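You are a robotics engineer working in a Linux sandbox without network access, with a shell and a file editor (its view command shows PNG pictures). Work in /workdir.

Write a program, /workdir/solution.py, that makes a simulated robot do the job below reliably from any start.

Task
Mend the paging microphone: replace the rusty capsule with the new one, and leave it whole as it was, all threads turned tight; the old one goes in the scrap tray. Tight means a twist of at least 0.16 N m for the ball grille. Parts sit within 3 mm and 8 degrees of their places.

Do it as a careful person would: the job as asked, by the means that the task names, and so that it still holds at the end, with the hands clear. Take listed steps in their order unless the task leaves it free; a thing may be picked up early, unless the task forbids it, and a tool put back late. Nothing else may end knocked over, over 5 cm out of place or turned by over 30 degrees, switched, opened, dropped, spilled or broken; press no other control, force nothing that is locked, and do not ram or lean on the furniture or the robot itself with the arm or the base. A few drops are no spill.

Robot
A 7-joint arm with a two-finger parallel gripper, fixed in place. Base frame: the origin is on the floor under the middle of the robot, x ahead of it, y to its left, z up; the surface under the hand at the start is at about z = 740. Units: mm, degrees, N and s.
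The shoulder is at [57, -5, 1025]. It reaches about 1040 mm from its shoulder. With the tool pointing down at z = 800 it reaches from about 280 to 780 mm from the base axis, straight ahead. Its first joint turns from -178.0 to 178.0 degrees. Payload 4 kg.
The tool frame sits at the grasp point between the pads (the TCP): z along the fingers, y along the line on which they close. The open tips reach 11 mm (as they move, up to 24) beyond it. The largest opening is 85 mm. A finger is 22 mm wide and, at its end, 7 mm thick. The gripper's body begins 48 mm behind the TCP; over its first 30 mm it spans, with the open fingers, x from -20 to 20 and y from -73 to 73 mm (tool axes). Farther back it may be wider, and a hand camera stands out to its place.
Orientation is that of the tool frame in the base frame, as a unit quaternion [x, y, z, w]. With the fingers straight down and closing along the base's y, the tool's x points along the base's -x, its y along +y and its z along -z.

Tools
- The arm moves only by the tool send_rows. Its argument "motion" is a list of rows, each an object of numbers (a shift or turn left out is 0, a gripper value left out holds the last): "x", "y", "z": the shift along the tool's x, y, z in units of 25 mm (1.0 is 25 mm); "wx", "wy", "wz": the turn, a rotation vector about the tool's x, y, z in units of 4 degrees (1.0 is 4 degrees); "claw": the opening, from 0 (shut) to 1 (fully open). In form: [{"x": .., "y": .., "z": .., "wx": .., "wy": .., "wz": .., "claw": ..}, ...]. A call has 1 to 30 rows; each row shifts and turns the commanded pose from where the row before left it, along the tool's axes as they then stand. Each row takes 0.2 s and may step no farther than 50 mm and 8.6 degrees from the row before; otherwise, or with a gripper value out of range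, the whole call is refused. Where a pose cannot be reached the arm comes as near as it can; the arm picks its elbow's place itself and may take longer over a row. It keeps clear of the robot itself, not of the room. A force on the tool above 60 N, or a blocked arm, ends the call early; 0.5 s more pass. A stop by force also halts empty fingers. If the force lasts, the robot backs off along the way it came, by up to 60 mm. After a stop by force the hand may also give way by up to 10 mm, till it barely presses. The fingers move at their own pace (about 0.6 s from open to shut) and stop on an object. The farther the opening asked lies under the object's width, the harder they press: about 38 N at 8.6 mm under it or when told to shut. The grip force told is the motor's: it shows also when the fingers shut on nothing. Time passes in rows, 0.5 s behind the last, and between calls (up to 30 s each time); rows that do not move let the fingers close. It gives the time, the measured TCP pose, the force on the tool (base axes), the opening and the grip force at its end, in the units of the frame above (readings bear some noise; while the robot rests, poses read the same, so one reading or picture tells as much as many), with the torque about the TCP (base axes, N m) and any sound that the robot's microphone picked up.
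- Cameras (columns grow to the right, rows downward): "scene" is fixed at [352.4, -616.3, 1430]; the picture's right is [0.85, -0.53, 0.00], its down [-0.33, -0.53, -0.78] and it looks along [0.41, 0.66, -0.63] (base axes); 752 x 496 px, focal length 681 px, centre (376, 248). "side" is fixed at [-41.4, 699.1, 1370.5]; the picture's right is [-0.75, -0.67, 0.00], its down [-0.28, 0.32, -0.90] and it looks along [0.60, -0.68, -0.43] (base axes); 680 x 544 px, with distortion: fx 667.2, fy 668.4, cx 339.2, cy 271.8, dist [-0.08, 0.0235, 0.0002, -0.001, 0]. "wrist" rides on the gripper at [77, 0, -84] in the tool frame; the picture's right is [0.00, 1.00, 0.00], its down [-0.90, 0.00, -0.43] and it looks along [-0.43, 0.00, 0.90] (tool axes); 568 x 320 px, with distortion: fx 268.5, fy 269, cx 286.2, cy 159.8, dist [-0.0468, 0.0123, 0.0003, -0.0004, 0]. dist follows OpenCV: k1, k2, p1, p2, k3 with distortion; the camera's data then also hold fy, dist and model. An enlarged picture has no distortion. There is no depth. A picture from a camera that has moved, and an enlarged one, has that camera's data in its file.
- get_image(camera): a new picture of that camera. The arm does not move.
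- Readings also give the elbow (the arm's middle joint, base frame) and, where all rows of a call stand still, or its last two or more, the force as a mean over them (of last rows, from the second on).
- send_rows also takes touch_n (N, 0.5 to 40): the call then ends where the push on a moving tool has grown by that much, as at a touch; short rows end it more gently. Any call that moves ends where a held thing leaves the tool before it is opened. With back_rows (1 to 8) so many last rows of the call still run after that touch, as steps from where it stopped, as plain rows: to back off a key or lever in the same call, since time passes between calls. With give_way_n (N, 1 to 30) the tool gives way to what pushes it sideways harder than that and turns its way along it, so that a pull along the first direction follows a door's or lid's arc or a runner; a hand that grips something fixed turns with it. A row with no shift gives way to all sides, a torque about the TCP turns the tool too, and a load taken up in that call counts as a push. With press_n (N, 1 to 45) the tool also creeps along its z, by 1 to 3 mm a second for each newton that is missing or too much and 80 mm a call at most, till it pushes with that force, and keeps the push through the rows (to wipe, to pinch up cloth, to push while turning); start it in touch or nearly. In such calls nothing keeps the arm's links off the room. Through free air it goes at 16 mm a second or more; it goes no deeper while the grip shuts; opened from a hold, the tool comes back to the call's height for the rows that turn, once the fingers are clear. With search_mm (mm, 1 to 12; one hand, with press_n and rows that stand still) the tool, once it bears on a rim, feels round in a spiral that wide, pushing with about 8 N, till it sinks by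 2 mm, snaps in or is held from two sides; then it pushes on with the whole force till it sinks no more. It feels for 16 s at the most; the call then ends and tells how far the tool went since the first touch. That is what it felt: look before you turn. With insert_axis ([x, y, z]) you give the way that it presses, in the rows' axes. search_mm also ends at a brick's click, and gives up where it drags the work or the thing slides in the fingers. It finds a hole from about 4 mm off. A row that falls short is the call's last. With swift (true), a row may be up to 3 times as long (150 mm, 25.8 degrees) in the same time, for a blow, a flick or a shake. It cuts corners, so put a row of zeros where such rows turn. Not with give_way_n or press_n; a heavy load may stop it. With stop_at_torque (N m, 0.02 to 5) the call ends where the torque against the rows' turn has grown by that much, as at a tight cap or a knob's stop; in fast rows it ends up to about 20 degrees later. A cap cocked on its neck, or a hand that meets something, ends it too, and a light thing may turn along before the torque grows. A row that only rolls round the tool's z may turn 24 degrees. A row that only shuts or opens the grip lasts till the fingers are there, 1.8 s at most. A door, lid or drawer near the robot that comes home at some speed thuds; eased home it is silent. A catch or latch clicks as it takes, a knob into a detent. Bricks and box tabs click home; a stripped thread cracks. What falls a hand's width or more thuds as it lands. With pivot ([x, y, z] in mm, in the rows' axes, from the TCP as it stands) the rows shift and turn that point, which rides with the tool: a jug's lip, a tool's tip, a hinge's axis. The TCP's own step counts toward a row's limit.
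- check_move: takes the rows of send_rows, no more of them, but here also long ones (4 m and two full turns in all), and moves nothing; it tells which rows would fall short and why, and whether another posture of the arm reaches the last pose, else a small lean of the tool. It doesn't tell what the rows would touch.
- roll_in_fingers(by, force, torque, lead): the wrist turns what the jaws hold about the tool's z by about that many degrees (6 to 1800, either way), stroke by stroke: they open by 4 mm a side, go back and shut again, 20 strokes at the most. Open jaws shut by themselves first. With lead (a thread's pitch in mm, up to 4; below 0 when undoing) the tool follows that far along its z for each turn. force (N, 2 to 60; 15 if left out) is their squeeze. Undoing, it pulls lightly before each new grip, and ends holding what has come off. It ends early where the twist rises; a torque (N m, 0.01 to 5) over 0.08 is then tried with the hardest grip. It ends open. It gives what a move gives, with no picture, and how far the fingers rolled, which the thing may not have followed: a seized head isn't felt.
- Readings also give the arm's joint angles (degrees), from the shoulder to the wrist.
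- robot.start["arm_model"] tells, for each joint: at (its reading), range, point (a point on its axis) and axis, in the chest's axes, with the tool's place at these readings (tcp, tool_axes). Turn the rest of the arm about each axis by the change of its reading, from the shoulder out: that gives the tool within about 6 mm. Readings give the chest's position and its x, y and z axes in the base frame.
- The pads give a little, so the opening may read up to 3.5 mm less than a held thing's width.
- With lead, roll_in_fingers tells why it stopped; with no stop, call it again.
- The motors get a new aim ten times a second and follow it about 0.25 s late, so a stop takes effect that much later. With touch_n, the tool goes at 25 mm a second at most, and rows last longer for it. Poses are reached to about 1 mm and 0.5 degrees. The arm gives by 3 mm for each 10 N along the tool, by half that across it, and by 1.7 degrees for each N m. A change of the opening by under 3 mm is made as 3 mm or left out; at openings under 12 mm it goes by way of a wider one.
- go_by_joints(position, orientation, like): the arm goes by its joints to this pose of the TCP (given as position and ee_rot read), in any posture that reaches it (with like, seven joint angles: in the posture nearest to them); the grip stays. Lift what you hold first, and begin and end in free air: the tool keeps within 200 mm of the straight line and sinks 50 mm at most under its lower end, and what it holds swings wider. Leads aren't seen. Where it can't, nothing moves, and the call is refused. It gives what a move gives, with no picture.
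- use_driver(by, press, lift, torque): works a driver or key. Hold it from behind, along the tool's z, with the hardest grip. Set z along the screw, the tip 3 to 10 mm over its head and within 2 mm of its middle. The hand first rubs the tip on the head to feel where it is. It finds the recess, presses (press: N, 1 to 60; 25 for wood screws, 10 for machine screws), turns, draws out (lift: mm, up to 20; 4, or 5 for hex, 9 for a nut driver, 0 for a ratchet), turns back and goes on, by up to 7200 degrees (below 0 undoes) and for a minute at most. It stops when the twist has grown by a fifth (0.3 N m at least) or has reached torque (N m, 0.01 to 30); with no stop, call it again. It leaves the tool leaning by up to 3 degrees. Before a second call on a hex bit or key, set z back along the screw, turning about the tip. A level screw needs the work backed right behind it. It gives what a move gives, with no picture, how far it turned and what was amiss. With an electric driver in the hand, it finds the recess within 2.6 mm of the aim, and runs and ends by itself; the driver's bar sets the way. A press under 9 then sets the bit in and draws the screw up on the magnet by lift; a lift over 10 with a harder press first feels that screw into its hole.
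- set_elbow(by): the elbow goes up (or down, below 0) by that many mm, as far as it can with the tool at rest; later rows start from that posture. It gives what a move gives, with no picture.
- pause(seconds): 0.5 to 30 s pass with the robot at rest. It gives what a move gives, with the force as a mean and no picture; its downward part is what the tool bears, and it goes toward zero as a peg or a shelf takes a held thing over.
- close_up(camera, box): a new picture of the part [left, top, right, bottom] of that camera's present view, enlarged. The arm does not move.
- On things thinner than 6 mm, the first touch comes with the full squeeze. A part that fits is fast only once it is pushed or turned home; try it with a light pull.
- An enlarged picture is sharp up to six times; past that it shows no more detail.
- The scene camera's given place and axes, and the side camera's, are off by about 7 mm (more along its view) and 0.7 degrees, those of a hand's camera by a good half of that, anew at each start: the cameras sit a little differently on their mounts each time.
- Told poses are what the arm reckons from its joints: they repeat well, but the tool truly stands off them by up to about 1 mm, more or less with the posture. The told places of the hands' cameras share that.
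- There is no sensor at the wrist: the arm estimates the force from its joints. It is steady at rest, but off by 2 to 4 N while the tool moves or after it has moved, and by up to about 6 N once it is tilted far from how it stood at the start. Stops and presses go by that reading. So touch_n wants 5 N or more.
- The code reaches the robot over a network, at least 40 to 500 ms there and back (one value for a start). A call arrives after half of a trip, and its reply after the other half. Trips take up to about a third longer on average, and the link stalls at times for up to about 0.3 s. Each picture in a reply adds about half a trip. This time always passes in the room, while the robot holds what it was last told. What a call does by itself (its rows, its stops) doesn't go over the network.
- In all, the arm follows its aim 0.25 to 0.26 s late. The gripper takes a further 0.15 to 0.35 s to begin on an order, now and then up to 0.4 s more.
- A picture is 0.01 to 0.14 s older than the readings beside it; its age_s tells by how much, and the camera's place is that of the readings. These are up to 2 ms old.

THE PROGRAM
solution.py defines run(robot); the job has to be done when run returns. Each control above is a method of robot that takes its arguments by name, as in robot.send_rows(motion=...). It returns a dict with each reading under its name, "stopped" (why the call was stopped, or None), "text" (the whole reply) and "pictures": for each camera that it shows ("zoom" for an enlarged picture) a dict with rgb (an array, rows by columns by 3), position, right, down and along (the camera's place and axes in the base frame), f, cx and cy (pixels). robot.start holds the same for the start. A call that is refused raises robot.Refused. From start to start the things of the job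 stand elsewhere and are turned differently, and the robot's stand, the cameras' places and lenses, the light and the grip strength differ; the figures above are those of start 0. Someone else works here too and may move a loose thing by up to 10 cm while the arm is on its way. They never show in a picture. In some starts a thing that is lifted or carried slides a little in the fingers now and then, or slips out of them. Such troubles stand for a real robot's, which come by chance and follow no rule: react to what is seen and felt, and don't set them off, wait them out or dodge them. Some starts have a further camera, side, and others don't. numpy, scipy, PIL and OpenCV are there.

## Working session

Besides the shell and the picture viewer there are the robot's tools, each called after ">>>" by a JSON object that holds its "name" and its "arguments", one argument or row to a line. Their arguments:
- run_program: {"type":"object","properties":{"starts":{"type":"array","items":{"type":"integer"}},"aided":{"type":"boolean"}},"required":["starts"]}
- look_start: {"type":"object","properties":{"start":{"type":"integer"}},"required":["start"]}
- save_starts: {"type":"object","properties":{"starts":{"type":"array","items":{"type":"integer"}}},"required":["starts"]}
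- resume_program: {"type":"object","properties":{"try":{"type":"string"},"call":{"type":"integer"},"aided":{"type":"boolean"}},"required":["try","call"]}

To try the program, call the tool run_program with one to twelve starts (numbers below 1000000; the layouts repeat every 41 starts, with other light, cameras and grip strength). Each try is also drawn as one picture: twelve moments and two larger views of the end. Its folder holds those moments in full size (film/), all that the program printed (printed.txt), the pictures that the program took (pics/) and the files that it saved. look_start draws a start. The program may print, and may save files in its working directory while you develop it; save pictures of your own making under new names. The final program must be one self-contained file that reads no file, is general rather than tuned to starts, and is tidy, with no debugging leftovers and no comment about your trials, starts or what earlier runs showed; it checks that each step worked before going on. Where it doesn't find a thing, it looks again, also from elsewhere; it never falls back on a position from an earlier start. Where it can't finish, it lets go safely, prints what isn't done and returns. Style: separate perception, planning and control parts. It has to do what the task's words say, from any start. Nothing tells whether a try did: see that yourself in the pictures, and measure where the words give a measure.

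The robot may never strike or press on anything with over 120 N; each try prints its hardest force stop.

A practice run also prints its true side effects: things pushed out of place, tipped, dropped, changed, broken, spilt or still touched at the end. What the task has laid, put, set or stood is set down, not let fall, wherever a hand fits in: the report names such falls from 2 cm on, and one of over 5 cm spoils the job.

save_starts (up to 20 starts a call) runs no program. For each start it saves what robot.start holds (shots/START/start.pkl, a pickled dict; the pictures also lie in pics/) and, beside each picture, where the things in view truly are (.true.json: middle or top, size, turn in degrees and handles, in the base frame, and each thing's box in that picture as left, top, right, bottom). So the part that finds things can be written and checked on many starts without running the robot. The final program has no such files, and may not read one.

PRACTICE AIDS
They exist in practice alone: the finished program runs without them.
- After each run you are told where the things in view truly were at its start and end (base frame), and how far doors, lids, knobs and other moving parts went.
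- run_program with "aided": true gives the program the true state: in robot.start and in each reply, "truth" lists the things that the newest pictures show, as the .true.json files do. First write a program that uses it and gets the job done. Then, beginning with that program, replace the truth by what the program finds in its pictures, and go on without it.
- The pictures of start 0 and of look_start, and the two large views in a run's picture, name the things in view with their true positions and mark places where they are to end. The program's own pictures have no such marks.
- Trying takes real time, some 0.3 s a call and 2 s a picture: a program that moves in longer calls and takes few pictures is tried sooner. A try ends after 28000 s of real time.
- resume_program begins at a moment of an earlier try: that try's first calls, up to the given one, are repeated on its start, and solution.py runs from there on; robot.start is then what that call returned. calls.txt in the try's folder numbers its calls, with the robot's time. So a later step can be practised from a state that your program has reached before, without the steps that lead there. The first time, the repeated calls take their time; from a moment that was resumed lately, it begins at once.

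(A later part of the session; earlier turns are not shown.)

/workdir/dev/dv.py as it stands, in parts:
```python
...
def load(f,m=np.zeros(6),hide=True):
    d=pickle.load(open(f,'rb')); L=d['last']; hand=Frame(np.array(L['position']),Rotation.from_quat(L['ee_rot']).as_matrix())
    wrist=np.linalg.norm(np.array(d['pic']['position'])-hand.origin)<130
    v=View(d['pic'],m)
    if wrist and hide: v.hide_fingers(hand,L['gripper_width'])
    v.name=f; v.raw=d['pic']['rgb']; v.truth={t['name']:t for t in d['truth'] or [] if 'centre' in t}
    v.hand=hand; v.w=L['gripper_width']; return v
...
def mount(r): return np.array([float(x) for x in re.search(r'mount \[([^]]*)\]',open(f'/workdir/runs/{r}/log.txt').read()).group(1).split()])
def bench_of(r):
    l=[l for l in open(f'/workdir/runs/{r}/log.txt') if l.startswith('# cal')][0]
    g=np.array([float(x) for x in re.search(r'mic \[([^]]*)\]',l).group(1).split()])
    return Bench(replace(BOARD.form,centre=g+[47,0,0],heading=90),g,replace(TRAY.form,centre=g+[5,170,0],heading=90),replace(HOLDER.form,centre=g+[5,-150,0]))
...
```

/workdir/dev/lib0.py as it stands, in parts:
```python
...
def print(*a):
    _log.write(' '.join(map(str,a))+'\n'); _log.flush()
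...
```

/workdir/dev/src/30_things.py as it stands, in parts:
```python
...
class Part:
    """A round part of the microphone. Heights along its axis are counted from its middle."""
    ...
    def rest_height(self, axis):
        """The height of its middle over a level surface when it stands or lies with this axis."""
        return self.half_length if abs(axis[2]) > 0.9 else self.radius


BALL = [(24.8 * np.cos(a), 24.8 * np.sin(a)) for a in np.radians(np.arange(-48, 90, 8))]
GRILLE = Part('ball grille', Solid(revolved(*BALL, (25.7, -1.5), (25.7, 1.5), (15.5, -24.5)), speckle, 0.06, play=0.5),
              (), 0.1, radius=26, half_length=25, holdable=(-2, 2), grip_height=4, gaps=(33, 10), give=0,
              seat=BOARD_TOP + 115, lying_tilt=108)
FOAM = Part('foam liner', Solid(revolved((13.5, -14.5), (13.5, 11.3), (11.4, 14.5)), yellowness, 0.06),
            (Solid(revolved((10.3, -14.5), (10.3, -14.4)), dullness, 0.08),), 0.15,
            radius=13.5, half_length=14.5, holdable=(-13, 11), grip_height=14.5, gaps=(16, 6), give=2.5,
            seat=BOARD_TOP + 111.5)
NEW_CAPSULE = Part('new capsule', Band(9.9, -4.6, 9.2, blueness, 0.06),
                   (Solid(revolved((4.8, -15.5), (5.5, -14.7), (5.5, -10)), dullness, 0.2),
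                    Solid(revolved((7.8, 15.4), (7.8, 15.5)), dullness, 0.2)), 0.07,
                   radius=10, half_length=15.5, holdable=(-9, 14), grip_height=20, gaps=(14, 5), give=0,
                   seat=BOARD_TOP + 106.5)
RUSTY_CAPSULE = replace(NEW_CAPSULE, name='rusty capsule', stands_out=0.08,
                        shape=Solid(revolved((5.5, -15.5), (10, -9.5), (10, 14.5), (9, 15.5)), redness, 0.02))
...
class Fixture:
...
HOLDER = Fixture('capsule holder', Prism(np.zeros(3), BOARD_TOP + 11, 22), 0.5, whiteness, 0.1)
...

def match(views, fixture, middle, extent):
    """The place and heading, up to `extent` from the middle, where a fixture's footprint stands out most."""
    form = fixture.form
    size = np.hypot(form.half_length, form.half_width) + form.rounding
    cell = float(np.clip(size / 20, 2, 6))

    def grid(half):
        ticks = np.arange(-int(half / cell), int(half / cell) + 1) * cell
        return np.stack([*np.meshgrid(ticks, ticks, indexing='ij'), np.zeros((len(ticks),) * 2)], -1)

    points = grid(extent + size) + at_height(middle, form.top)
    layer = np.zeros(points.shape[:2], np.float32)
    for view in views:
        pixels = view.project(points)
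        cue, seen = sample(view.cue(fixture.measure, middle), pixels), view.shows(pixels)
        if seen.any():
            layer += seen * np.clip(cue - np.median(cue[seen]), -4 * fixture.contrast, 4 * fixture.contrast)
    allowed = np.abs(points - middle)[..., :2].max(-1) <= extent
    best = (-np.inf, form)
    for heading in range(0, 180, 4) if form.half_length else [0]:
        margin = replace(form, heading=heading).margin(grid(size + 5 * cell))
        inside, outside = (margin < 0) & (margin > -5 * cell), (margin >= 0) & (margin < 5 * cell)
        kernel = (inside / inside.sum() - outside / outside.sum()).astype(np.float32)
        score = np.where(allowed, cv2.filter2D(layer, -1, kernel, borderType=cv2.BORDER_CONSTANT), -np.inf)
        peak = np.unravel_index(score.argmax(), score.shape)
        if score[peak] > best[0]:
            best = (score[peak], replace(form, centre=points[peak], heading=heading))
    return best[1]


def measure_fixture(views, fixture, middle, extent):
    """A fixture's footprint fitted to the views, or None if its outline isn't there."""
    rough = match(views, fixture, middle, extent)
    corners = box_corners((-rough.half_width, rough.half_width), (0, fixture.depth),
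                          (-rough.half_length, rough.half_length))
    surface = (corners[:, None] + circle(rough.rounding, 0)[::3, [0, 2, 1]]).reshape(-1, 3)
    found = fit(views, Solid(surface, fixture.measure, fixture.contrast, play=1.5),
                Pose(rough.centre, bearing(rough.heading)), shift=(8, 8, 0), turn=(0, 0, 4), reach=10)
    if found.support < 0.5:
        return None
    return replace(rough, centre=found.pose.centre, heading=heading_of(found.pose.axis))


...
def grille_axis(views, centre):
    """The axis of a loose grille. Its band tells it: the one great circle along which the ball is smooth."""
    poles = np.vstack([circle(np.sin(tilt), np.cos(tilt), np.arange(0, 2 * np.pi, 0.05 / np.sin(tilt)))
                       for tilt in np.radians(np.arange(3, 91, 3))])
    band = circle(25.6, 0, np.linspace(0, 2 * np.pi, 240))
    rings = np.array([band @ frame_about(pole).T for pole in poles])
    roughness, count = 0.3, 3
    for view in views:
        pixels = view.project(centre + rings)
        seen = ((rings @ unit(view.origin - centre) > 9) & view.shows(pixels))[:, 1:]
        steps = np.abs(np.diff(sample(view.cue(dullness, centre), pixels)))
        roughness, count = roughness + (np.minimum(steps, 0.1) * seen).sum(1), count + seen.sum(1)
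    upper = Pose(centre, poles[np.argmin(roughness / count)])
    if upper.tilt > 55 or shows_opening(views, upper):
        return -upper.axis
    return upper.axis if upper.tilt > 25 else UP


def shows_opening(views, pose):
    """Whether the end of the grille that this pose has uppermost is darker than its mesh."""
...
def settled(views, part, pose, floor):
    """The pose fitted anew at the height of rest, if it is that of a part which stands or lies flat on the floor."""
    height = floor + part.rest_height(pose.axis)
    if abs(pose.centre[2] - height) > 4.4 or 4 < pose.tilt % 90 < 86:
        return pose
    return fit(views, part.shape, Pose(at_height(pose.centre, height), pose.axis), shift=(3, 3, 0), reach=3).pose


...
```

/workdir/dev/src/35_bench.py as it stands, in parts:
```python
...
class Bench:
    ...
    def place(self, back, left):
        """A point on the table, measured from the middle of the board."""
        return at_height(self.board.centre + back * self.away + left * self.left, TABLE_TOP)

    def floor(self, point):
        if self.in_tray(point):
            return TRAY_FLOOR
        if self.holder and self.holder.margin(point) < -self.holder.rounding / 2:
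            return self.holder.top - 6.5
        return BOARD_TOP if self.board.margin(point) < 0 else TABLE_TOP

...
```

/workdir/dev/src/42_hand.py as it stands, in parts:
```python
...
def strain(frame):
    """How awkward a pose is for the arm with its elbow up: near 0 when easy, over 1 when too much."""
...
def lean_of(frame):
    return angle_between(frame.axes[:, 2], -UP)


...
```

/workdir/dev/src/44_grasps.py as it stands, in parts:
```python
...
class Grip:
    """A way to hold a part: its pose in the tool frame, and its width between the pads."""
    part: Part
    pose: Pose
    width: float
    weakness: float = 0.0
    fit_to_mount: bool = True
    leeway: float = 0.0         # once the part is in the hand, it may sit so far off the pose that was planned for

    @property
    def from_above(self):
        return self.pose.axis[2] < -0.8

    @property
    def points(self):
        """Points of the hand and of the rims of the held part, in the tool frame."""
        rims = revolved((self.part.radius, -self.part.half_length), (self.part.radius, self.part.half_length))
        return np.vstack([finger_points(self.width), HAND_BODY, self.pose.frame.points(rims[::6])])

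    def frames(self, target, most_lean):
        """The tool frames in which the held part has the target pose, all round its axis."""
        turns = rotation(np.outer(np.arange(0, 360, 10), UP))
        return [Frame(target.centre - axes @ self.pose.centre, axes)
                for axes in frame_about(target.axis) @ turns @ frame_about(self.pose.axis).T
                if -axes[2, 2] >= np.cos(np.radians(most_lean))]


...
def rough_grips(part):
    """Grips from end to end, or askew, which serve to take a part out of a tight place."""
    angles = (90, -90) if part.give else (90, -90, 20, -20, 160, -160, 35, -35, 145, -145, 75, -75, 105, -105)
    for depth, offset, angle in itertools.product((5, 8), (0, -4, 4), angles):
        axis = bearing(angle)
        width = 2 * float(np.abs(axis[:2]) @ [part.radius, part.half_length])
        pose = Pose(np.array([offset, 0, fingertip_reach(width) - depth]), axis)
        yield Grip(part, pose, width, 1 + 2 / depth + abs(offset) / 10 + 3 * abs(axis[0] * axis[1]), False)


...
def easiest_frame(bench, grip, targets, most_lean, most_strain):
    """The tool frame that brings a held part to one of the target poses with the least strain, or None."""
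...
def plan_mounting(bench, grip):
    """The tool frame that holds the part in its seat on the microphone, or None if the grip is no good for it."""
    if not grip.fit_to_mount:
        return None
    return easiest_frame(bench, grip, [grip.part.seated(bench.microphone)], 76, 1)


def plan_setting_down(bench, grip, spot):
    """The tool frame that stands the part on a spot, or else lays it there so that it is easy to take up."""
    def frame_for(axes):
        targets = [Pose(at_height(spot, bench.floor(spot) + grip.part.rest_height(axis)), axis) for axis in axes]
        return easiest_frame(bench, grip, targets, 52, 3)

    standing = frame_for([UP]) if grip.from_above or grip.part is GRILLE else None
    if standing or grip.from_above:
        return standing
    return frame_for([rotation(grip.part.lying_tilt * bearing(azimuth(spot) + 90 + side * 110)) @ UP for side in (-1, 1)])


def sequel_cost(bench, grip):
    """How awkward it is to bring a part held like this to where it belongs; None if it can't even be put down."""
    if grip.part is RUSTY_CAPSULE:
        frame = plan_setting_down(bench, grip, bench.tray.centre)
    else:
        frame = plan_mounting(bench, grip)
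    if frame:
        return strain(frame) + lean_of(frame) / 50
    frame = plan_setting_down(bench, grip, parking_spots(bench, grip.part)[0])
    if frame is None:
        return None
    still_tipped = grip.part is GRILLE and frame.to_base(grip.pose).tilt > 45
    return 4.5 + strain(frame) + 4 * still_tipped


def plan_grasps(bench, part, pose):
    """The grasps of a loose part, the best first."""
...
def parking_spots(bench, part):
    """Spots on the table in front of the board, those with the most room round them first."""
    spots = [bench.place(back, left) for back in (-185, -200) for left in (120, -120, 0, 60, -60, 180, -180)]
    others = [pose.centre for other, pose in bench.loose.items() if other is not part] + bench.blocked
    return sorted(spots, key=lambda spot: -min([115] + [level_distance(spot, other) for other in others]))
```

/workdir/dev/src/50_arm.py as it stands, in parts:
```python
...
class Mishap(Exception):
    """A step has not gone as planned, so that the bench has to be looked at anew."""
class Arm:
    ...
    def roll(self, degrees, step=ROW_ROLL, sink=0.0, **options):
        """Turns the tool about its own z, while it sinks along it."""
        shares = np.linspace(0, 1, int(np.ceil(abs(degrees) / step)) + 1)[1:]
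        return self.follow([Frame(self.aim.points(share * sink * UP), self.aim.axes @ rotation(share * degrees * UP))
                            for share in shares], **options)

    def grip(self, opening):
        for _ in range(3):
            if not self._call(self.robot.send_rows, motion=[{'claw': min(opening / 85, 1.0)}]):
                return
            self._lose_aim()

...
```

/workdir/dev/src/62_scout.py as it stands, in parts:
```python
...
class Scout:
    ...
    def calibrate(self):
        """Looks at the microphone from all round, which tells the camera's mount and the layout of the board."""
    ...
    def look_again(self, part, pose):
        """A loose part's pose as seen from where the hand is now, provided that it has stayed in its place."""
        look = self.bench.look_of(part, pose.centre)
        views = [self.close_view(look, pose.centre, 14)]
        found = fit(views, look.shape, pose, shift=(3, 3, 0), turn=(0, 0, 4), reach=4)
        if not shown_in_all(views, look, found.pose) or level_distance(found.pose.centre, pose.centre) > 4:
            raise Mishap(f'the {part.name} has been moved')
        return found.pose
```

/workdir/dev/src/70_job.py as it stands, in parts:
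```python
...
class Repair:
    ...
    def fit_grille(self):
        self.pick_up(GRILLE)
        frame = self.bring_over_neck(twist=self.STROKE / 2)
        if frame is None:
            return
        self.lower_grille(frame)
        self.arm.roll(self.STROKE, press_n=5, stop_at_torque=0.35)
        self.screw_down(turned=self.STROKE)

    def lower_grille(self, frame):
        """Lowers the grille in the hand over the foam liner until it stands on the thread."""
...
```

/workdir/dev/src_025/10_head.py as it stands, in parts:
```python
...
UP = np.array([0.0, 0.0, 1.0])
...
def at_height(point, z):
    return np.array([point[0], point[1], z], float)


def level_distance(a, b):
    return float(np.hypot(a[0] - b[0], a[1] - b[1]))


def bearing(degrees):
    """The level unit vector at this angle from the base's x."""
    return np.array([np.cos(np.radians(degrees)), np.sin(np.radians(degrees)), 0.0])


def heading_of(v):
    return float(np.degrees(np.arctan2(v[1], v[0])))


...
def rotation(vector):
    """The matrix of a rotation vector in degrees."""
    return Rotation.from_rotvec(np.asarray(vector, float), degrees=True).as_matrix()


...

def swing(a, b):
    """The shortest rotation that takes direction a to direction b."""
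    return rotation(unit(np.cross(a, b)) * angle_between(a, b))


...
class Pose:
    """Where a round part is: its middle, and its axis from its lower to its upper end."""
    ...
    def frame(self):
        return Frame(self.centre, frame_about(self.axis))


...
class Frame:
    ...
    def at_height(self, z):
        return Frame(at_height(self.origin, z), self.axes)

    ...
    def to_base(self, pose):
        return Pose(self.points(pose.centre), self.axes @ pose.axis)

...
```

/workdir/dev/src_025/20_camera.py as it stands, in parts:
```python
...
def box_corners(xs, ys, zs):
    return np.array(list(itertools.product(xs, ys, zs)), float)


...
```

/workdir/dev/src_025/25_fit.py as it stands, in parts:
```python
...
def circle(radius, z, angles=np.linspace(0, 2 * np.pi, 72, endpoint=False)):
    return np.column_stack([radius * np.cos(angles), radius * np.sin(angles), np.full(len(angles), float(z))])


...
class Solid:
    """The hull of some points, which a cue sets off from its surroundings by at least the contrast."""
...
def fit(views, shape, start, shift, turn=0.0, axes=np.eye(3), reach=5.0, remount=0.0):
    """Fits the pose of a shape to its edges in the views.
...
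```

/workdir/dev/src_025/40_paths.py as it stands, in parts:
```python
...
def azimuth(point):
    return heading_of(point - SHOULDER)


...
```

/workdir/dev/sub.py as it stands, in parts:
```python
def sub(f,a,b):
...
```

View /workdir/dev/m.png

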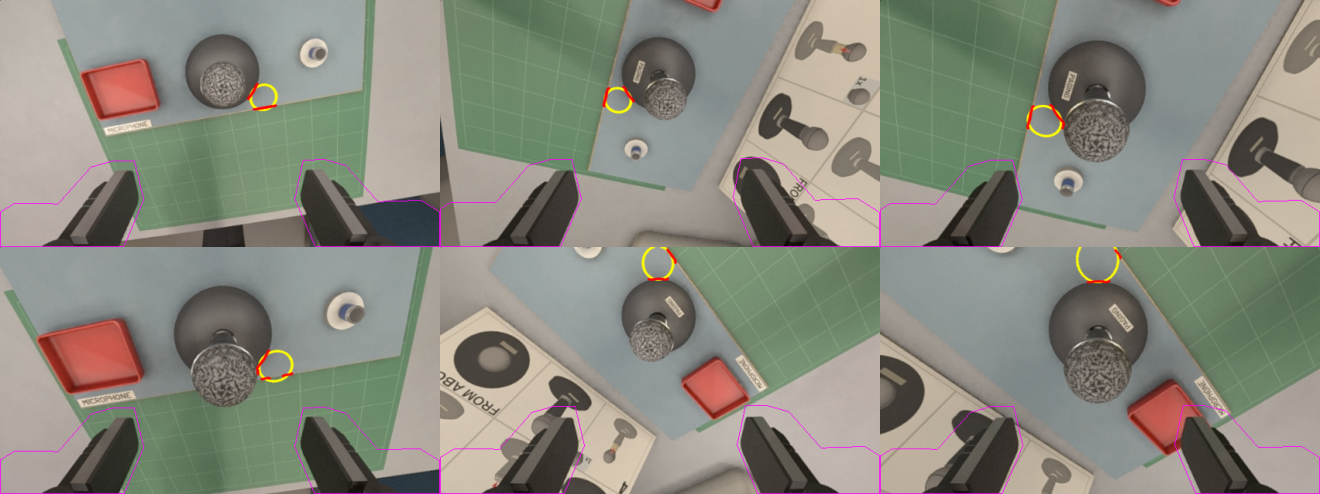

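```bash
cd /workdir; cat > dev/ed.py <<'EOF'
from sub import sub
sub('30_things.py','def match(views, fixture, middle, extent):','def match(views, fixture, middle, extent, rejected=()):')
sub('30_things.py','''    allowed = np.abs(points - middle)[..., :2].max(-1) <= extent
''','''    allowed = np.abs(points - middle)[..., :2].max(-1) <= extent
    for prism in rejected:
        allowed &= np.linalg.norm(points - prism.centre, axis=-1) > 30
''')
sub('30_things.py','''    rough = match(views, fixture, middle, extent)
    corners = box_corners((-rough.half_width, rough.half_width), (0, fixture.depth),
                          (-rough.half_length, rough.half_length))
    surface = (corners[:, None] + circle(rough.rounding, 0)[::3, [0, 2, 1]]).reshape(-1, 3)
    found = fit(views, Solid(surface, fixture.measure, fixture.contrast, play=1.5),
                Pose(rough.centre, bearing(rough.heading)), shift=(8, 8, 0), turn=(0, 0, 4), reach=10)
    if found.support < 0.5:
        return None
    return replace(rough, centre=found.pose.centre, heading=heading_of(found.pose.axis))
''','''    form, rejected = fixture.form, []
    corners = box_corners((-form.half_width, form.half_width), (0, fixture.depth),
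                          (-form.half_length, form.half_length))
    surface = (corners[:, None] + circle(form.rounding, 0)[::3, [0, 2, 1]]).reshape(-1, 3)
    shape = Solid(surface, fixture.measure, fixture.contrast, play=1.5)
    while len(rejected) < 4:
        rough = match(views, fixture, middle, extent, rejected)
        found = fit(views, shape, Pose(rough.centre, bearing(rough.heading)), shift=(8, 8, 0), turn=(0, 0, 4), reach=10)
        if found.support > 0.5:
            return replace(rough, centre=found.pose.centre, heading=heading_of(found.pose.axis))
        rejected.append(rough)
    return None
''')
sub('30_things.py','abs(pose.centre[2] - height) > 4.4 or','abs(pose.centre[2] - height) > 3.8 or')
# grille rests
sub('10_head.py','''def swing(a, b):''','''def tilted(tilt, heading):
    """The direction that leans this far from the vertical toward the heading."""
    return rotation(tilt * bearing(heading + 90)) @ UP


def swing(a, b):''')
sub('30_things.py','''GRILLE = Part(''','''GRILLE_RESTS = (0, 108.7, 142.5, 180)       # the tilts at which it comes to rest on a level surface
GRILLE = Part(''')
sub('30_things.py','lying_tilt=108)','lying_tilt=GRILLE_RESTS[1])')
sub('30_things.py','''    if upper.tilt > 55 or shows_opening(views, upper):
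        return -upper.axis
    return upper.axis if upper.tilt > 25 else UP
''','''    pose = Pose(centre, -upper.axis) if upper.tilt > 55 or shows_opening(views, upper) else upper
    rest = min(GRILLE_RESTS, key=lambda tilt: abs(tilt - pose.tilt))
    return tilted(rest, heading_of(pose.axis)) if abs(rest - pose.tilt) < 22 else pose.axis
''')
sub('44_grasps.py','''    """The tool frame that stands the part on a spot, or else lays it there so that it is easy to take up."""
    def frame_for(axes):
        targets = [Pose(at_height(spot, bench.floor(spot) + grip.part.rest_height(axis)), axis) for axis in axes]
        return easiest_frame(bench, grip, targets, 52, 3)

    standing = frame_for([UP]) if grip.from_above or grip.part is GRILLE else None
    if standing or grip.from_above:
        return standing
    return frame_for([rotation(grip.part.lying_tilt * bearing(azimuth(spot) + 90 + side * 110)) @ UP for side in (-1, 1)])
''','''    """The tool frame that stands the part on a spot, or else lays it there so that it is easy to take up."""
    def frame_for(*axes):
        targets = [Pose(at_height(spot, bench.floor(spot) + grip.part.rest_height(axis)), axis) for axis in axes]
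        return easiest_frame(bench, grip, targets, 52, 3)

    if abs(grip.pose.axis[2]) > 0.8 and grip.part is not GRILLE:
        return frame_for(-np.sign(grip.pose.axis[2]) * UP)
    lying = [tilted(grip.part.lying_tilt, azimuth(spot) + side * 110) for side in (-1, 1)]
    return (frame_for(UP) if grip.part is GRILLE else None) or frame_for(*lying)
''')
sub('44_grasps.py','''    @property
    def from_above(self):
        return self.pose.axis[2] < -0.8

''','')
sub('44_grasps.py','''    """Grips from end to end, or askew, which serve to take a part out of a tight place."""
''','''    """Grips from end to end, askew or on the lower end, which serve to take a part out of a tight place."""
    yield Grip(part, Pose(part.grip_height * UP, UP), 2 * part.radius, 1, False)
''')
sub('44_grasps.py','''    still_tipped = grip.part is GRILLE and frame.to_base(grip.pose).tilt > 45
    return 4.5 + strain(frame) + 4 * still_tipped
''','''    needs_two_more = frame.to_base(grip.pose).tilt > 100
    return 4.5 + strain(frame) + 5 * needs_two_more
''')
sub('62_scout.py','''level_distance(found.pose.centre, pose.centre) > 4:''','''level_distance(found.pose.centre, pose.centre) > 3 + part.radius / 7:''')
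sub('70_job.py','''        self.lower_grille(frame)
        self.arm.roll(self.STROKE, press_n''','''        self.lower_grille(frame)
        if not self.snapped:
            raise Mishap('the new capsule has come loose')
        self.arm.roll(self.STROKE, press_n''')
EOF
cd dev; python3 ed.py; cd ..; grep -n "from_above" dev/src/*.py; cat > dev/t27.py <<'EOF'
exec(open('/workdir/dev/dv.py').read())
import os,time
for r in ('027_start128','019_start46'):
    d='/workdir/runs/'+r; B=bench_of(r)
    V=[load(f,mount(r)) for f in sorted(glob.glob(d+'/p*calibrate.pkl'))[:6]]
    h=measure_fixture(V,HOLDER,B.board.centre,260); print(r,h and h.centre-B.holder.centre)
B=bench_of('027_start106'); B.stack=[]
for part in (NEW_CAPSULE,FOAM,RUSTY_CAPSULE):
  pose=Pose(np.array([619.6,-450.2,749+part.half_length]),-UP)
  for k in range(4):
    G=plan_grasps(B,part,pose)
    if not G: print('none'); break
    q=G[0]; print(part.name,len(G),q.grip.pose.axis,lean_of(q.frame),q.cost)
    if plan_mounting(B,q.grip): break
    fr=next(f for f in (plan_setting_down(B,q.grip,s) for s in parking_spots(B,part)) if f); pose=fr.to_base(q.grip.pose)
EOF
python3 dev/t27.py; python3 dev/t18.py | cut -c1-220
```

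```text
027_start128 None
019_start46 [-0.08 -0.04 11.  ]
new capsule 12 [-0.71  0.    0.71] 45.000000000000014 7.347392156091547
new capsule 12 [-0.97  0.   -0.26] 14.999999999999996 3.131873283077609
foam liner 12 [-0.71  0.    0.71] 45.00000000000001 6.441495304240444
foam liner 12 [-0.87  0.   -0.5 ] 30.000000000000004 3.047031376896286
rusty capsule 12 [0. 0. 1.] 0.0 2.6297523951770856
rusty capsule 12 [0. 0. 1.] 0.0 1.585745088706297
rusty capsule 12 [0. 0. 1.] 0.0 1.585745088706297
rusty capsule 12 [0. 0. 1.] 0.0 1.585745088706297
[535, -70] 109 4/0.5>10/0.4 64/2.2>45/0.0 | 19/0.1>21/0.5 64/2.2>45/0.0 | 64/2.5>45/0.0 | 11/0.1>14/0.1 64/2.2>45/0.0 | 64/2.2>45/0.0 | 34/0.0>35/0.4 64/2.2>45/0.0 4.1s
[535, -70] 142 23/0.0>14/0.4 64/2.2>45/0.0 | 22/0.0>14/0.4 64/2.2>45/0.0 | 8/1.0>26/0.1 64/2.2>45/0.0 | 43/0.5>14/0.1 64/2.2>45/0.0 | 8/0.9>26/0.1 64/2.2>45/0.0 | 22/0.1>14/0.4 64/2.2>45/0.0 2.1s
[535, -70] 180 45/0.1>26/1.0 64/2.2>45/0.0 | 45/0.1>26/1.0 64/2.2>45/0.0 | 45/0.1>26/1.0 64/2.2>45/0.0 | 45/0.1>26/1.0 64/2.2>45/0.0 | 45/0.1>26/1.0 64/2.2>45/0.0 | 45/0.1>26/1.0 64/2.2>45/0.0 1.6s
[635, -170] 109 4/0.0>4/0.4 64/1.4>45/0.0 | 26/0.1>26/0.0 64/1.4>45/0.0 | 64/2.4>45/0.0 | 11/0.0>11/0.0 64/1.4>45/0.0 | 64/1.1>45/0.0 | 34/0.0>34/0.2 64/1.4>45/0.0 1.9s
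[635, -170] 142 7/0.0>26/0.7 64/1.4>45/0.0 | 7/0.3>26/0.0 64/1.4>45/0.0 | 8/0.1>26/0.0 64/1.4>45/0.0 | 7/0.5>26/0.0 64/1.4>45/0.0 | 8/0.1>26/0.0 64/1.4>45/0.0 | 22/0.0>11/0.4 64/1.4>45/0.0 1.6s
[635, -170] 180 45/0.7>26/0.0 64/1.4>45/0.0 | 45/0.7>26/0.0 64/1.4>45/0.0 | 45/0.7>26/0.0 64/1.4>45/0.0 | 45/0.7>26/0.0 64/1.4>45/0.0 | 45/0.7>26/0.0 64/1.4>45/0.0 | 45/0.7>26/0.0 64/1.4>45/0.0 1.4s
[735, -270] 109 4/0.0>4/0.2 64/0.8>45/0.0 | 26/0.1>26/0.0 64/0.8>45/0.0 | 64/2.1>45/0.0 | 4/0.0>4/0.0 64/0.8>45/0.0 | 64/0.5>45/0.0 | 4/0.0>4/0.2 64/0.8>45/0.0 1.7s
[735, -270] 142 7/0.0>26/0.5 64/0.8>45/0.0 | 7/0.2>26/0.0 64/0.8>45/0.0 | 7/0.0>26/0.0 64/0.8>45/0.0 | 7/0.0>26/0.0 64/0.8>45/0.0 | 7/0.0>26/0.0 64/0.8>45/0.0 | 7/0.0>26/0.5 64/0.8>45/0.0 1.7s
[735, -270] 180 45/0.3>26/0.0 64/0.8>45/0.0 | 45/0.3>26/0.0 64/0.8>45/0.0 | 45/0.3>26/0.0 64/0.8>45/0.0 | 45/0.3>26/0.0 64/0.8>45/0.0 | 45/0.3>26/0.0 64/0.8>45/0.0 | 45/0.3>26/0.0 64/0.8>45/0.0 1.5s
[735, -70] 109 4/0.0>4/0.2 64/0.9>45/0.0 | 19/0.0>19/0.2 64/0.9>45/0.0 | 64/1.1>45/0.0 | 4/0.0>4/0.0 64/0.9>45/0.0 | 64/1.0>45/0.0 | 4/0.0>4/0.2 64/0.9>45/0.0 2.0s
[735, -70] 142 7/0.0>26/0.5 64/0.9>45/0.0 | 22/0.0>11/0.3 64/0.9>45/0.0 | 7/0.1>26/0.0 64/0.9>45/0.0 | 7/0.1>26/0.0 64/0.9>45/0.0 | 7/0.0>26/0.0 64/0.9>45/0.0 | 22/0.0>11/0.3 64/0.9>45/0.0 1.6s
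[735, -70] 180 45/0.4>26/0.0 64/0.9>45/0.0 | 45/0.4>26/0.0 64/0.9>45/0.0 | 45/0.4>26/0.0 64/0.9>45/0.0 | 45/0.4>26/0.0 64/0.9>45/0.0 | 45/0.4>26/0.0 64/0.9>45/0.0 | 45/0.4>26/0.0 64/0.9>45/0.0 1.5s
```

```bash
cd /workdir; cat > dev/t28.py <<'EOF'
exec(open('/workdir/dev/dv.py').read())
import os,time
src=open('/workdir/dev/src/30_things.py').read()
a=src.index('def match('); b=src.index('def measure_fixture')
code=src[a:b]
variants={'now':code,
 'clip2':code.replace('-4 * fixture.contrast, 4 * fixture.contrast','-2 * fixture.contrast, 4 * fixture.contrast'),
 'rim':code.replace("        score = np.where(allowed, cv2.filter2D(layer, -1, kernel, borderType=cv2.BORDER_CONSTANT), -np.inf)\n",
 """        x, y = grid(size + 5 * cell)[..., 0], grid(size + 5 * cell)[..., 1]
        halves = [cv2.filter2D(layer, -1, (inside * half / (inside * half).sum() - outside * half / (outside * half).sum()).astype(np.float32), borderType=cv2.BORDER_CONSTANT) for half in (x > abs(y), x < -abs(y), y > abs(x), y < -abs(x))]
        score = np.where(allowed, np.min(halves,0), -np.inf)
""")}
for d in sorted(glob.glob('/workdir/runs/019_start4[46]')+glob.glob('/workdir/runs/02[57]_*')):
    r=os.path.basename(d); B=bench_of(r)
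    V=[load(f,mount(r)) for f in sorted(glob.glob(d+'/p*calibrate.pkl'))[:6]]
    out=[]
    for k,c in variants.items():
        exec(c); rej=[]
        for i in range(12):
            m=match(V,HOLDER,B.board.centre,260,rej)
            if level_distance(m.centre,B.holder.centre)<8: break
            rej.append(m)
        out.append(f'{k}:{i}')
    print(r,out)
EOF
python3 dev/t28.py
```

```text
019_start44 ['now:0', 'clip2:0', 'rim:11']
019_start46 ['now:1', 'clip2:0', 'rim:11']
025_start103 ['now:0', 'clip2:0', 'rim:0']
025_start104 ['now:0', 'clip2:0', 'rim:11']
025_start105 ['now:0', 'clip2:0', 'rim:11']
025_start106 ['now:0', 'clip2:0', 'rim:0']
025_start107 ['now:0', 'clip2:0', 'rim:0']
025_start109 ['now:0', 'clip2:0', 'rim:0']
025_start110 ['now:0', 'clip2:0', 'rim:0']
025_start111 ['now:0', 'clip2:0', 'rim:0']
025_start112 ['now:0', 'clip2:0', 'rim:0']
027_start103 ['now:0', 'clip2:0', 'rim:0']
027_start105 ['now:0', 'clip2:0', 'rim:11']
027_start106 ['now:0', 'clip2:0', 'rim:0']
027_start107 ['now:0', 'clip2:0', 'rim:0']
027_start110 ['now:0', 'clip2:0', 'rim:0']
027_start111 ['now:0', 'clip2:0', 'rim:0']
027_start112 ['now:0', 'clip2:0', 'rim:0']
027_start126 ['now:0', 'clip2:0', 'rim:11']
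027_start127 ['now:0', 'clip2:0', 'rim:0']
027_start128 ['now:6', 'clip2:1', 'rim:11']
```

```bash
cd /workdir && ls && ls dev dev/src && cat dev/build.sh && wc -l dev/src/* && grep -n "contrast" dev/src/*.py
```

```text
__pycache__
dev
pics
runs
shots
solution.py
start0
dev:
build.sh
common.py
dv.py
e.py
e1.py
e10.py
e11.py
e12.py
e13.py
e14.py
e15.py
e2.py
e3.py
e4.py
e5.py
e6.py
e7.py
e8.py
e9.py
ed.py
hook.py
hook2.py
hook3.py
kin.py
lg.sh
lib0.py
lib1.py
m.png
m2.png
mm.py
mont.py
mounts.pkl
ov.py
p0.py
sab.sh
scene0.png
scene1.png
side0.png
side1.png
src
src_022
src_025
sub.py
summ.py
t1.py
t10.py
t11.py
t12.py
t13.py
t14.py
t15.py
t16.py
t17.py
t18.py
t19.py
t2.py
t20.py
t21.py
t22.py
t23.py
t24.py
t25.py
t26.py
t27.py
t28.py
t3.py
t4.py
t5.py
t6.py
t7.py
t8.py
t9.py
wrist0.png
wrist1.png

dev/src:
10_head.py
20_camera.py
25_fit.py
30_things.py
35_bench.py
38_eyes.py
40_paths.py
42_hand.py
44_grasps.py
50_arm.py
60_carrier.py
62_scout.py
70_job.py
#!/bin/bash
# build.sh [final | hook | experiment.py]
cd /workdir
case "$1" in
 final) cat dev/src/*.py > solution.py;;
 hook) cat dev/src/*.py dev/hook.py $(ls dev/hook2.py 2>/dev/null) > solution.py;;
 *) cat dev/src/*.py $1 dev/hook.py > solution.py;;
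esac
python3 -m py_compile solution.py && wc -l solution.py
  113 dev/src/10_head.py
  146 dev/src/20_camera.py
  147 dev/src/25_fit.py
  273 dev/src/30_things.py
   93 dev/src/35_bench.py
   37 dev/src/38_eyes.py
   50 dev/src/40_paths.py
  112 dev/src/42_hand.py
  156 dev/src/44_grasps.py
  128 dev/src/50_arm.py
  100 dev/src/60_carrier.py
  147 dev/src/62_scout.py
  363 dev/src/70_job.py
 1865 total
dev/src/25_fit.py:16:    """The hull of some points, which a cue sets off from its surroundings by at least the contrast."""
dev/src/25_fit.py:19:    contrast: float
dev/src/25_fit.py:43:    contrast: float
dev/src/25_fit.py:93:    good = visible & view.shows(found) & (peak > shape.contrast)
dev/src/30_things.py:51:RUSTY_ON_RED = replace(RUSTY_CAPSULE, shape=replace(RUSTY_CAPSULE.shape, measure=paleness, contrast=0.06))
dev/src/30_things.py:94:    contrast: float
dev/src/30_things.py:119:            layer += seen * np.clip(cue - np.median(cue[seen]), -4 * fixture.contrast, 4 * fixture.contrast)
dev/src/30_things.py:141:    shape = Solid(surface, fixture.measure, fixture.contrast, play=1.5)
```

```bash
cd /workdir && cat dev/src/10_head.py dev/src/20_camera.py dev/src/25_fit.py
```

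```text
"""Mends the paging microphone: grille off, foam off, rusty capsule to the scrap tray,
new capsule in, foam on, grille screwed tight.

Lengths are in mm, angles in degrees, forces in N; places are in the base frame.
"""
import itertools
import re
from collections import Counter
from contextlib import suppress
from copy import copy
from dataclasses import dataclass, field, replace
from functools import cache
from typing import Callable

import cv2
import numpy as np
from scipy.spatial.transform import Rotation

UP = np.array([0.0, 0.0, 1.0])


def unit(v):
    v = np.asarray(v, float)
    return v / np.maximum(np.linalg.norm(v, axis=-1, keepdims=True), 1e-9)


def at_height(point, z):
    return np.array([point[0], point[1], z], float)


def level_distance(a, b):
    return float(np.hypot(a[0] - b[0], a[1] - b[1]))


def bearing(degrees):
    """The level unit vector at this angle from the base's x."""
    return np.array([np.cos(np.radians(degrees)), np.sin(np.radians(degrees)), 0.0])


def heading_of(v):
    return float(np.degrees(np.arctan2(v[1], v[0])))


def angle_between(a, b):
    return float(np.degrees(np.arccos(np.clip(unit(a) @ unit(b), -1, 1))))


def wrapped(degrees):
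    return (degrees + 180) % 360 - 180


def rotation(vector):
    """The matrix of a rotation vector in degrees."""
    return Rotation.from_rotvec(np.asarray(vector, float), degrees=True).as_matrix()


def rotation_vector(matrix):
    return Rotation.from_matrix(matrix).as_rotvec(degrees=True)


def tilted(tilt, heading):
    """The direction that leans this far from the vertical toward the heading."""
    return rotation(tilt * bearing(heading + 90)) @ UP


def swing(a, b):
    """The shortest rotation that takes direction a to direction b."""
    return rotation(unit(np.cross(a, b)) * angle_between(a, b))


def frame_about(axis):
    """Axes (as columns) whose third one is the given axis."""
    first = unit(np.cross(axis, [0.0, 1.0, 0.0] if abs(axis[2]) > 0.7 else UP))
    return np.column_stack([first, np.cross(axis, first), axis])


@dataclass(frozen=True)
class Pose:
    """Where a round part is: its middle, and its axis from its lower to its upper end."""
    centre: np.ndarray
    axis: np.ndarray = field(default_factory=UP.copy)

    @property
    def tilt(self):
        return angle_between(self.axis, UP)

    @property
    def frame(self):
        return Frame(self.centre, frame_about(self.axis))


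@dataclass(frozen=True)
class Frame:
    """A pose of the tool: the TCP, and the tool's axes as columns."""
    origin: np.ndarray
    axes: np.ndarray

    def shifted(self, by):
        return Frame(self.origin + by, self.axes)

    def at_height(self, z):
        return Frame(at_height(self.origin, z), self.axes)

    def points(self, local):
        return local @ self.axes.T + self.origin

    def to_base(self, pose):
        return Pose(self.points(pose.centre), self.axes @ pose.axis)

    def to_tool(self, pose):
        return Pose((pose.centre - self.origin) @ self.axes, pose.axis @ self.axes)


# ======================================================================================
# Perception: pictures
# ======================================================================================

def fingertip_reach(width):
    """How far the fingertips stand beyond the TCP at this opening."""
    return float(np.interp(width, [0, 20, 35, 50, 66, 85], [23.7, 23.5, 22.3, 20.2, 16.8, 11.0]))


def box_corners(xs, ys, zs):
    return np.array(list(itertools.product(xs, ys, zs)), float)


def sample(image, pixels):
    """Interpolated values of an image at a grid (rows, columns, 2) of pixel positions."""
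    pixels = pixels.astype(np.float32)
    return cv2.remap(image, pixels[..., 0], pixels[..., 1], cv2.INTER_LINEAR, borderMode=cv2.BORDER_REPLICATE)


def morph(image, operation, pixels, form=cv2.MORPH_ELLIPSE):
    size = 2 * max(1, round(pixels / 2)) + 1
    return cv2.morphologyEx(image, operation, cv2.getStructuringElement(form, (size, size)))


class View:
    """A picture and its camera. The mount (shift and turn in the camera's axes) corrects its told pose."""

    def __init__(self, picture, mount=np.zeros(6)):
        self.rgb = cv2.GaussianBlur(picture['rgb'].astype(np.float32), (0, 0), 0.9)
        self.size = np.array(self.rgb.shape[1::-1])
        self.told = Frame(np.array(picture['position'], float),
                          np.column_stack([picture['right'], picture['down'], picture['along']]))
        self.focal = np.array([picture['f'], picture.get('fy', picture['f'])])
        self.middle = np.array([picture['cx'], picture['cy']]) - 0.5
        self.distortion = picture.get('dist', (0.0, 0.0))
        self.remount(mount)
        self.open = np.ones(self.rgb.shape[:2], np.uint8)
        self._cues = {}

    def remount(self, mount):
        self.mount = mount
        self.origin = self.told.points(mount[:3])
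        self.axes = self.told.axes @ rotation(mount[3:])

    def hull(self, points):
        """A mask of the pixels that the hull of these points covers."""
        pixels = np.clip(self.project(points), -1e4, 1e4).astype(np.int32)
        return cv2.fillConvexPoly(np.zeros_like(self.open), cv2.convexHull(pixels), 1)

    def hide(self, points):
        """Marks what lies behind the hull of these points as not shown."""
        self.open = self.open & (1 - self.hull(points))

    def within(self, mask):
        """The same view, with only the pixels of the mask shown."""
        view = copy(self)
        view.open = self.open & mask
        return view

    def hide_fingers(self, hand, width):
        tip = fingertip_reach(width)
        inner = width / 2 - 1
        for side in (-1, 1):
            pad = box_corners((-13, 13), side * np.array([inner, inner + 11]), (tip + 2, tip - 39))
            back = box_corners((-13, 13), side * np.array([inner, inner + 19]), (tip - 3, tip - 39))
            links = box_corners((-21, 21), side * np.array([inner, inner + 26]), (tip - 33, -60))
            knuckle = box_corners((-21, 21), side * np.array([inner, 75]), (-42, -60))
            self.hide(hand.points(np.vstack([pad, back])))
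            self.hide(hand.points(np.vstack([links, knuckle])))

    def project(self, points):
        local = (points - self.origin) @ self.axes
        flat = local[..., :2] / np.maximum(local[..., 2:], 1e-3)
        r2 = np.minimum((flat * flat).sum(-1, keepdims=True), 2.5)
        return flat * (1 + self.distortion[0] * r2 + self.distortion[1] * r2 * r2) * self.focal + self.middle

    def point_at(self, pixel, z):
        """Where the ray through a pixel meets this height; far away if it does not."""
        flat = warped = (np.asarray(pixel) - self.middle) / self.focal
        for _ in range(5):
            r2 = flat @ flat
            flat = warped / (1 + self.distortion[0] * r2 + self.distortion[1] * r2 * r2)
        ray = self.axes @ np.append(flat, 1)
        return at_height(self.origin + ray * (z - self.origin[2]) / min(ray[2], -1e-3), z)

    def shows(self, pixels):
        """Which of these pixel positions lie in the picture and clear of the fingers."""
        inside = ((pixels > 2) & (pixels < self.size - 3)).all(-1)
        index = np.clip(pixels, 0, self.size - 1).astype(int)
        return inside & (self.open[index[..., 1], index[..., 0]] > 0)

    def magnification(self, point):
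        """Pixels for each mm at this point."""
        return self.focal[0] / np.linalg.norm(point - self.origin)

    def cue(self, measure, point):
        """A measure of colour or texture over the picture, for things about as far as the point."""
        if measure not in self._cues:
            self._cues[measure] = measure(self.rgb, self.magnification(point)).astype(np.float32)
        return self._cues[measure]

    def level(self, measure, points):
        """The middle value of a cue at these points."""
        return float(np.median(sample(self.cue(measure, points[0]), self.project(points)[None])))


def darkness(rgb, _):
    grey = rgb[..., 1:].mean(-1)
    return -grey / (np.percentile(grey, 75) + 10)


def dullness(rgb, _):
    return -np.log(rgb.max(-1) + 12)


def whiteness(rgb, _):
    return np.log(rgb.min(-1) + 12)


def blueness(rgb, _):
    r, g, b = np.moveaxis(rgb, -1, 0)
    return (b - (r + g) / 2) / (b + (r + g) / 2 + 16)


def yellowness(rgb, _):
    r, g, b = np.moveaxis(rgb, -1, 0)
    return (np.minimum(r, 1.3 * g) - b) / (r + b + 16)


def redness(rgb, _):
    r, g, b = np.moveaxis(rgb, -1, 0)
    return (r - np.maximum(g, b)) / (r + np.maximum(g, b) + 16)


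def paleness(rgb, magnification):
    return -redness(rgb, magnification)


def speckle(rgb, magnification):
    """High on the wire mesh of the grille, low on plain faces and on single edges."""
    grey = np.log(rgb.mean(-1) + 12)
    grain = max(4 * magnification, 5)
    rough = morph(grey, cv2.MORPH_CLOSE, grain) - morph(grey, cv2.MORPH_OPEN, grain)
    return np.minimum(morph(morph(rough, cv2.MORPH_CLOSE, 0.75 * grain), cv2.MORPH_OPEN, 1.5 * grain), 0.3)


# ======================================================================================
# Perception: fitting outlines
# ======================================================================================

def circle(radius, z, angles=np.linspace(0, 2 * np.pi, 72, endpoint=False)):
    return np.column_stack([radius * np.cos(angles), radius * np.sin(angles), np.full(len(angles), float(z))])


def revolved(*profile):
    """Points on a surface of revolution, given as (radius, height) pairs."""
    return np.vstack([circle(radius, z) for radius, z in profile])


@dataclass(frozen=True, eq=False)
class Solid:
    """The hull of some points, which a cue sets off from its surroundings by at least the contrast."""
    surface: np.ndarray
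    measure: Callable
    contrast: float
    play: float = 0.4           # how closely its outline is expected to fit

    def outline(self, eye):
        """Points of the outline seen from the eye, and their outward normals; all in the solid's own axes."""
        surface = self.surface
        seen = (surface - eye) @ frame_about(unit(-eye))
        hull = cv2.convexHull((seen[:, :2] / seen[:, 2:]).astype(np.float32), returnPoints=False).ravel()
        loop = np.append(hull, hull[0])
        run = np.append(0, np.cumsum(np.linalg.norm(np.diff(seen[loop, :2] / seen[loop, 2:], axis=0), axis=1)))
        even = np.linspace(0, run[-1], 100, endpoint=False)
        points = np.column_stack([np.interp(even, run, surface[loop, i]) for i in range(3)])
        normals = unit(np.cross(np.roll(points, -1, 0) - np.roll(points, 1, 0), points - eye))
        outward = np.sign(((points - surface.mean(0)) * normals).sum(1))
        return points, normals * outward[:, None]


@dataclass(frozen=True)
class Band:
    """A coloured band round a cylinder."""
    radius: float
    low: float
    high: float
    measure: Callable
    contrast: float
    play: float = 0.4

    def outline(self, eye):
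        facing = np.arctan2(eye[1], eye[0])
        half = np.arccos(min(0.99, self.radius / max(np.hypot(eye[0], eye[1]), 1e-3)))
        angles = facing + np.linspace(-0.8, 0.8, 30) * half
        points, normals = [], []
        for z, sign in ((self.low, -1), (self.high, 1)):
            points.append(circle(self.radius, z, angles))
            across = unit(np.cross(circle(1, 0, angles + np.pi / 2), points[-1] - eye))
            normals.append(across * np.sign(across[:, 2:]) * sign)
            normals.append(circle(1, 0, np.full(15, facing + sign * half)))
            points.append(normals[-1] * self.radius + np.outer(np.linspace(self.low + 1, self.high - 1, 15), UP))
        return np.vstack(points), np.vstack(normals)


@dataclass(frozen=True)
class Edges:
    """The edges found in one view near a shape's outline."""
    view: View
    points: np.ndarray
    pixels: np.ndarray
    normals: np.ndarray
    scale: float
    expected: int

    def misses(self, points):
        """How far (mm) these points lie outside the edges."""
        return ((self.view.project(points) - self.pixels) * self.normals).sum(1)


def find_edges(view, shape, frame, reach):
    """Looks up to `reach` mm to both sides of the outline for the strongest fall of the shape's cue."""
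    points, normals = shape.outline((view.origin - frame.origin) @ frame.axes)
    points, normals = frame.points(points), normals @ frame.axes.T
    pixels = view.project(points)
    outward = view.project(points + 0.1 * normals) - pixels
    scale = np.maximum(np.linalg.norm(outward, axis=1) / 0.1, 1e-3)
    outward = unit(outward)
    span, window = max(3, int(reach * np.median(scale))), max(2, round(0.4 * np.median(scale)))
    steps = np.arange(-span - window, span + window + 1)
    profiles = sample(view.cue(shape.measure, frame.origin), pixels[:, None] + outward[:, None] * steps[:, None])
    kernel = np.concatenate([np.ones(window), [0], -np.ones(window)])[None] / window
    fall = cv2.filter2D(profiles, -1, kernel)[:, window:-window]
    best = np.clip(fall.argmax(1), 1, 2 * span - 1)
    before, peak, after = (fall[np.arange(len(best)), best + k] for k in (-1, 0, 1))
    offset = best - span + np.clip(0.5 * (before - after) / np.minimum(before - 2 * peak + after, -1e-9), -1, 1)
    found = pixels + outward * offset[:, None]
    visible = view.shows(pixels)
    good = visible & view.shows(found) & (peak > shape.contrast)
    return Edges(view, points[good], found[good], (outward / scale[:, None])[good],
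                 float(np.median(scale)), int(visible.sum()))


def support_at(views, shape, pose):
    """The share of the visible outline that lies on edges."""
    edges = [find_edges(view, shape, pose.frame, 3.75 * shape.play) for view in views]
    met = sum(int((np.abs(e.misses(e.points)) < shape.play + 0.5 / e.scale).sum()) for e in edges)
    return met / max(sum(e.expected for e in edges), 25 * len(edges))


@dataclass(frozen=True)
class Fit:
    pose: Pose
    support: float
    mount: np.ndarray


def fit(views, shape, start, shift, turn=0.0, axes=np.eye(3), reach=5.0, remount=0.0):
    """Fits the pose of a shape to its edges in the views.

    `shift` and `turn` tell how far the pose may be from the start, along and about the given axes;
    `remount` tells the same for the camera's mount.
    """
    slack = np.concatenate([np.broadcast_to(shift, 3), np.broadcast_to(turn, 3), np.broadcast_to(remount, 6)])
    free = np.flatnonzero(slack)
    mount = views[0].mount
    state = np.zeros(12)

    def apply(change):
        if np.any(remount):
            for view in views:
                view.remount(mount + change[6:])
        return Pose(start.centre + axes @ change[:3], rotation(axes @ change[3:6]) @ start.axis)

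    def misses(change):
        moved = apply(change)
        spin = swing(pose.axis, moved.axis)
        return np.concatenate([e.misses((e.points - pose.centre) @ spin.T + moved.centre) for e in edges])

    for span in np.geomspace(reach, 3 * shape.play, 5):
        pose = apply(state)
        edges = [find_edges(view, shape, pose.frame, span) for view in views]
        slopes = np.column_stack([(misses(state + 0.05 * np.eye(12)[i]) - misses(state)) / 0.05
                                  for i in free])
        for tolerance in np.geomspace(span, span / 4, 4):
            miss = misses(state)
            weights = 1 / (1 + (miss / tolerance) ** 2) ** 2
            stiffness = slopes.T @ (slopes * weights[:, None]) + np.diag(slack[free] ** -2.0)
            state[free] -= np.linalg.solve(stiffness, slopes.T @ (weights * miss) + state[free] / slack[free] ** 2)
    pose = apply(state)
    return Fit(pose, support_at(views, shape, pose), mount + state[6:])
```

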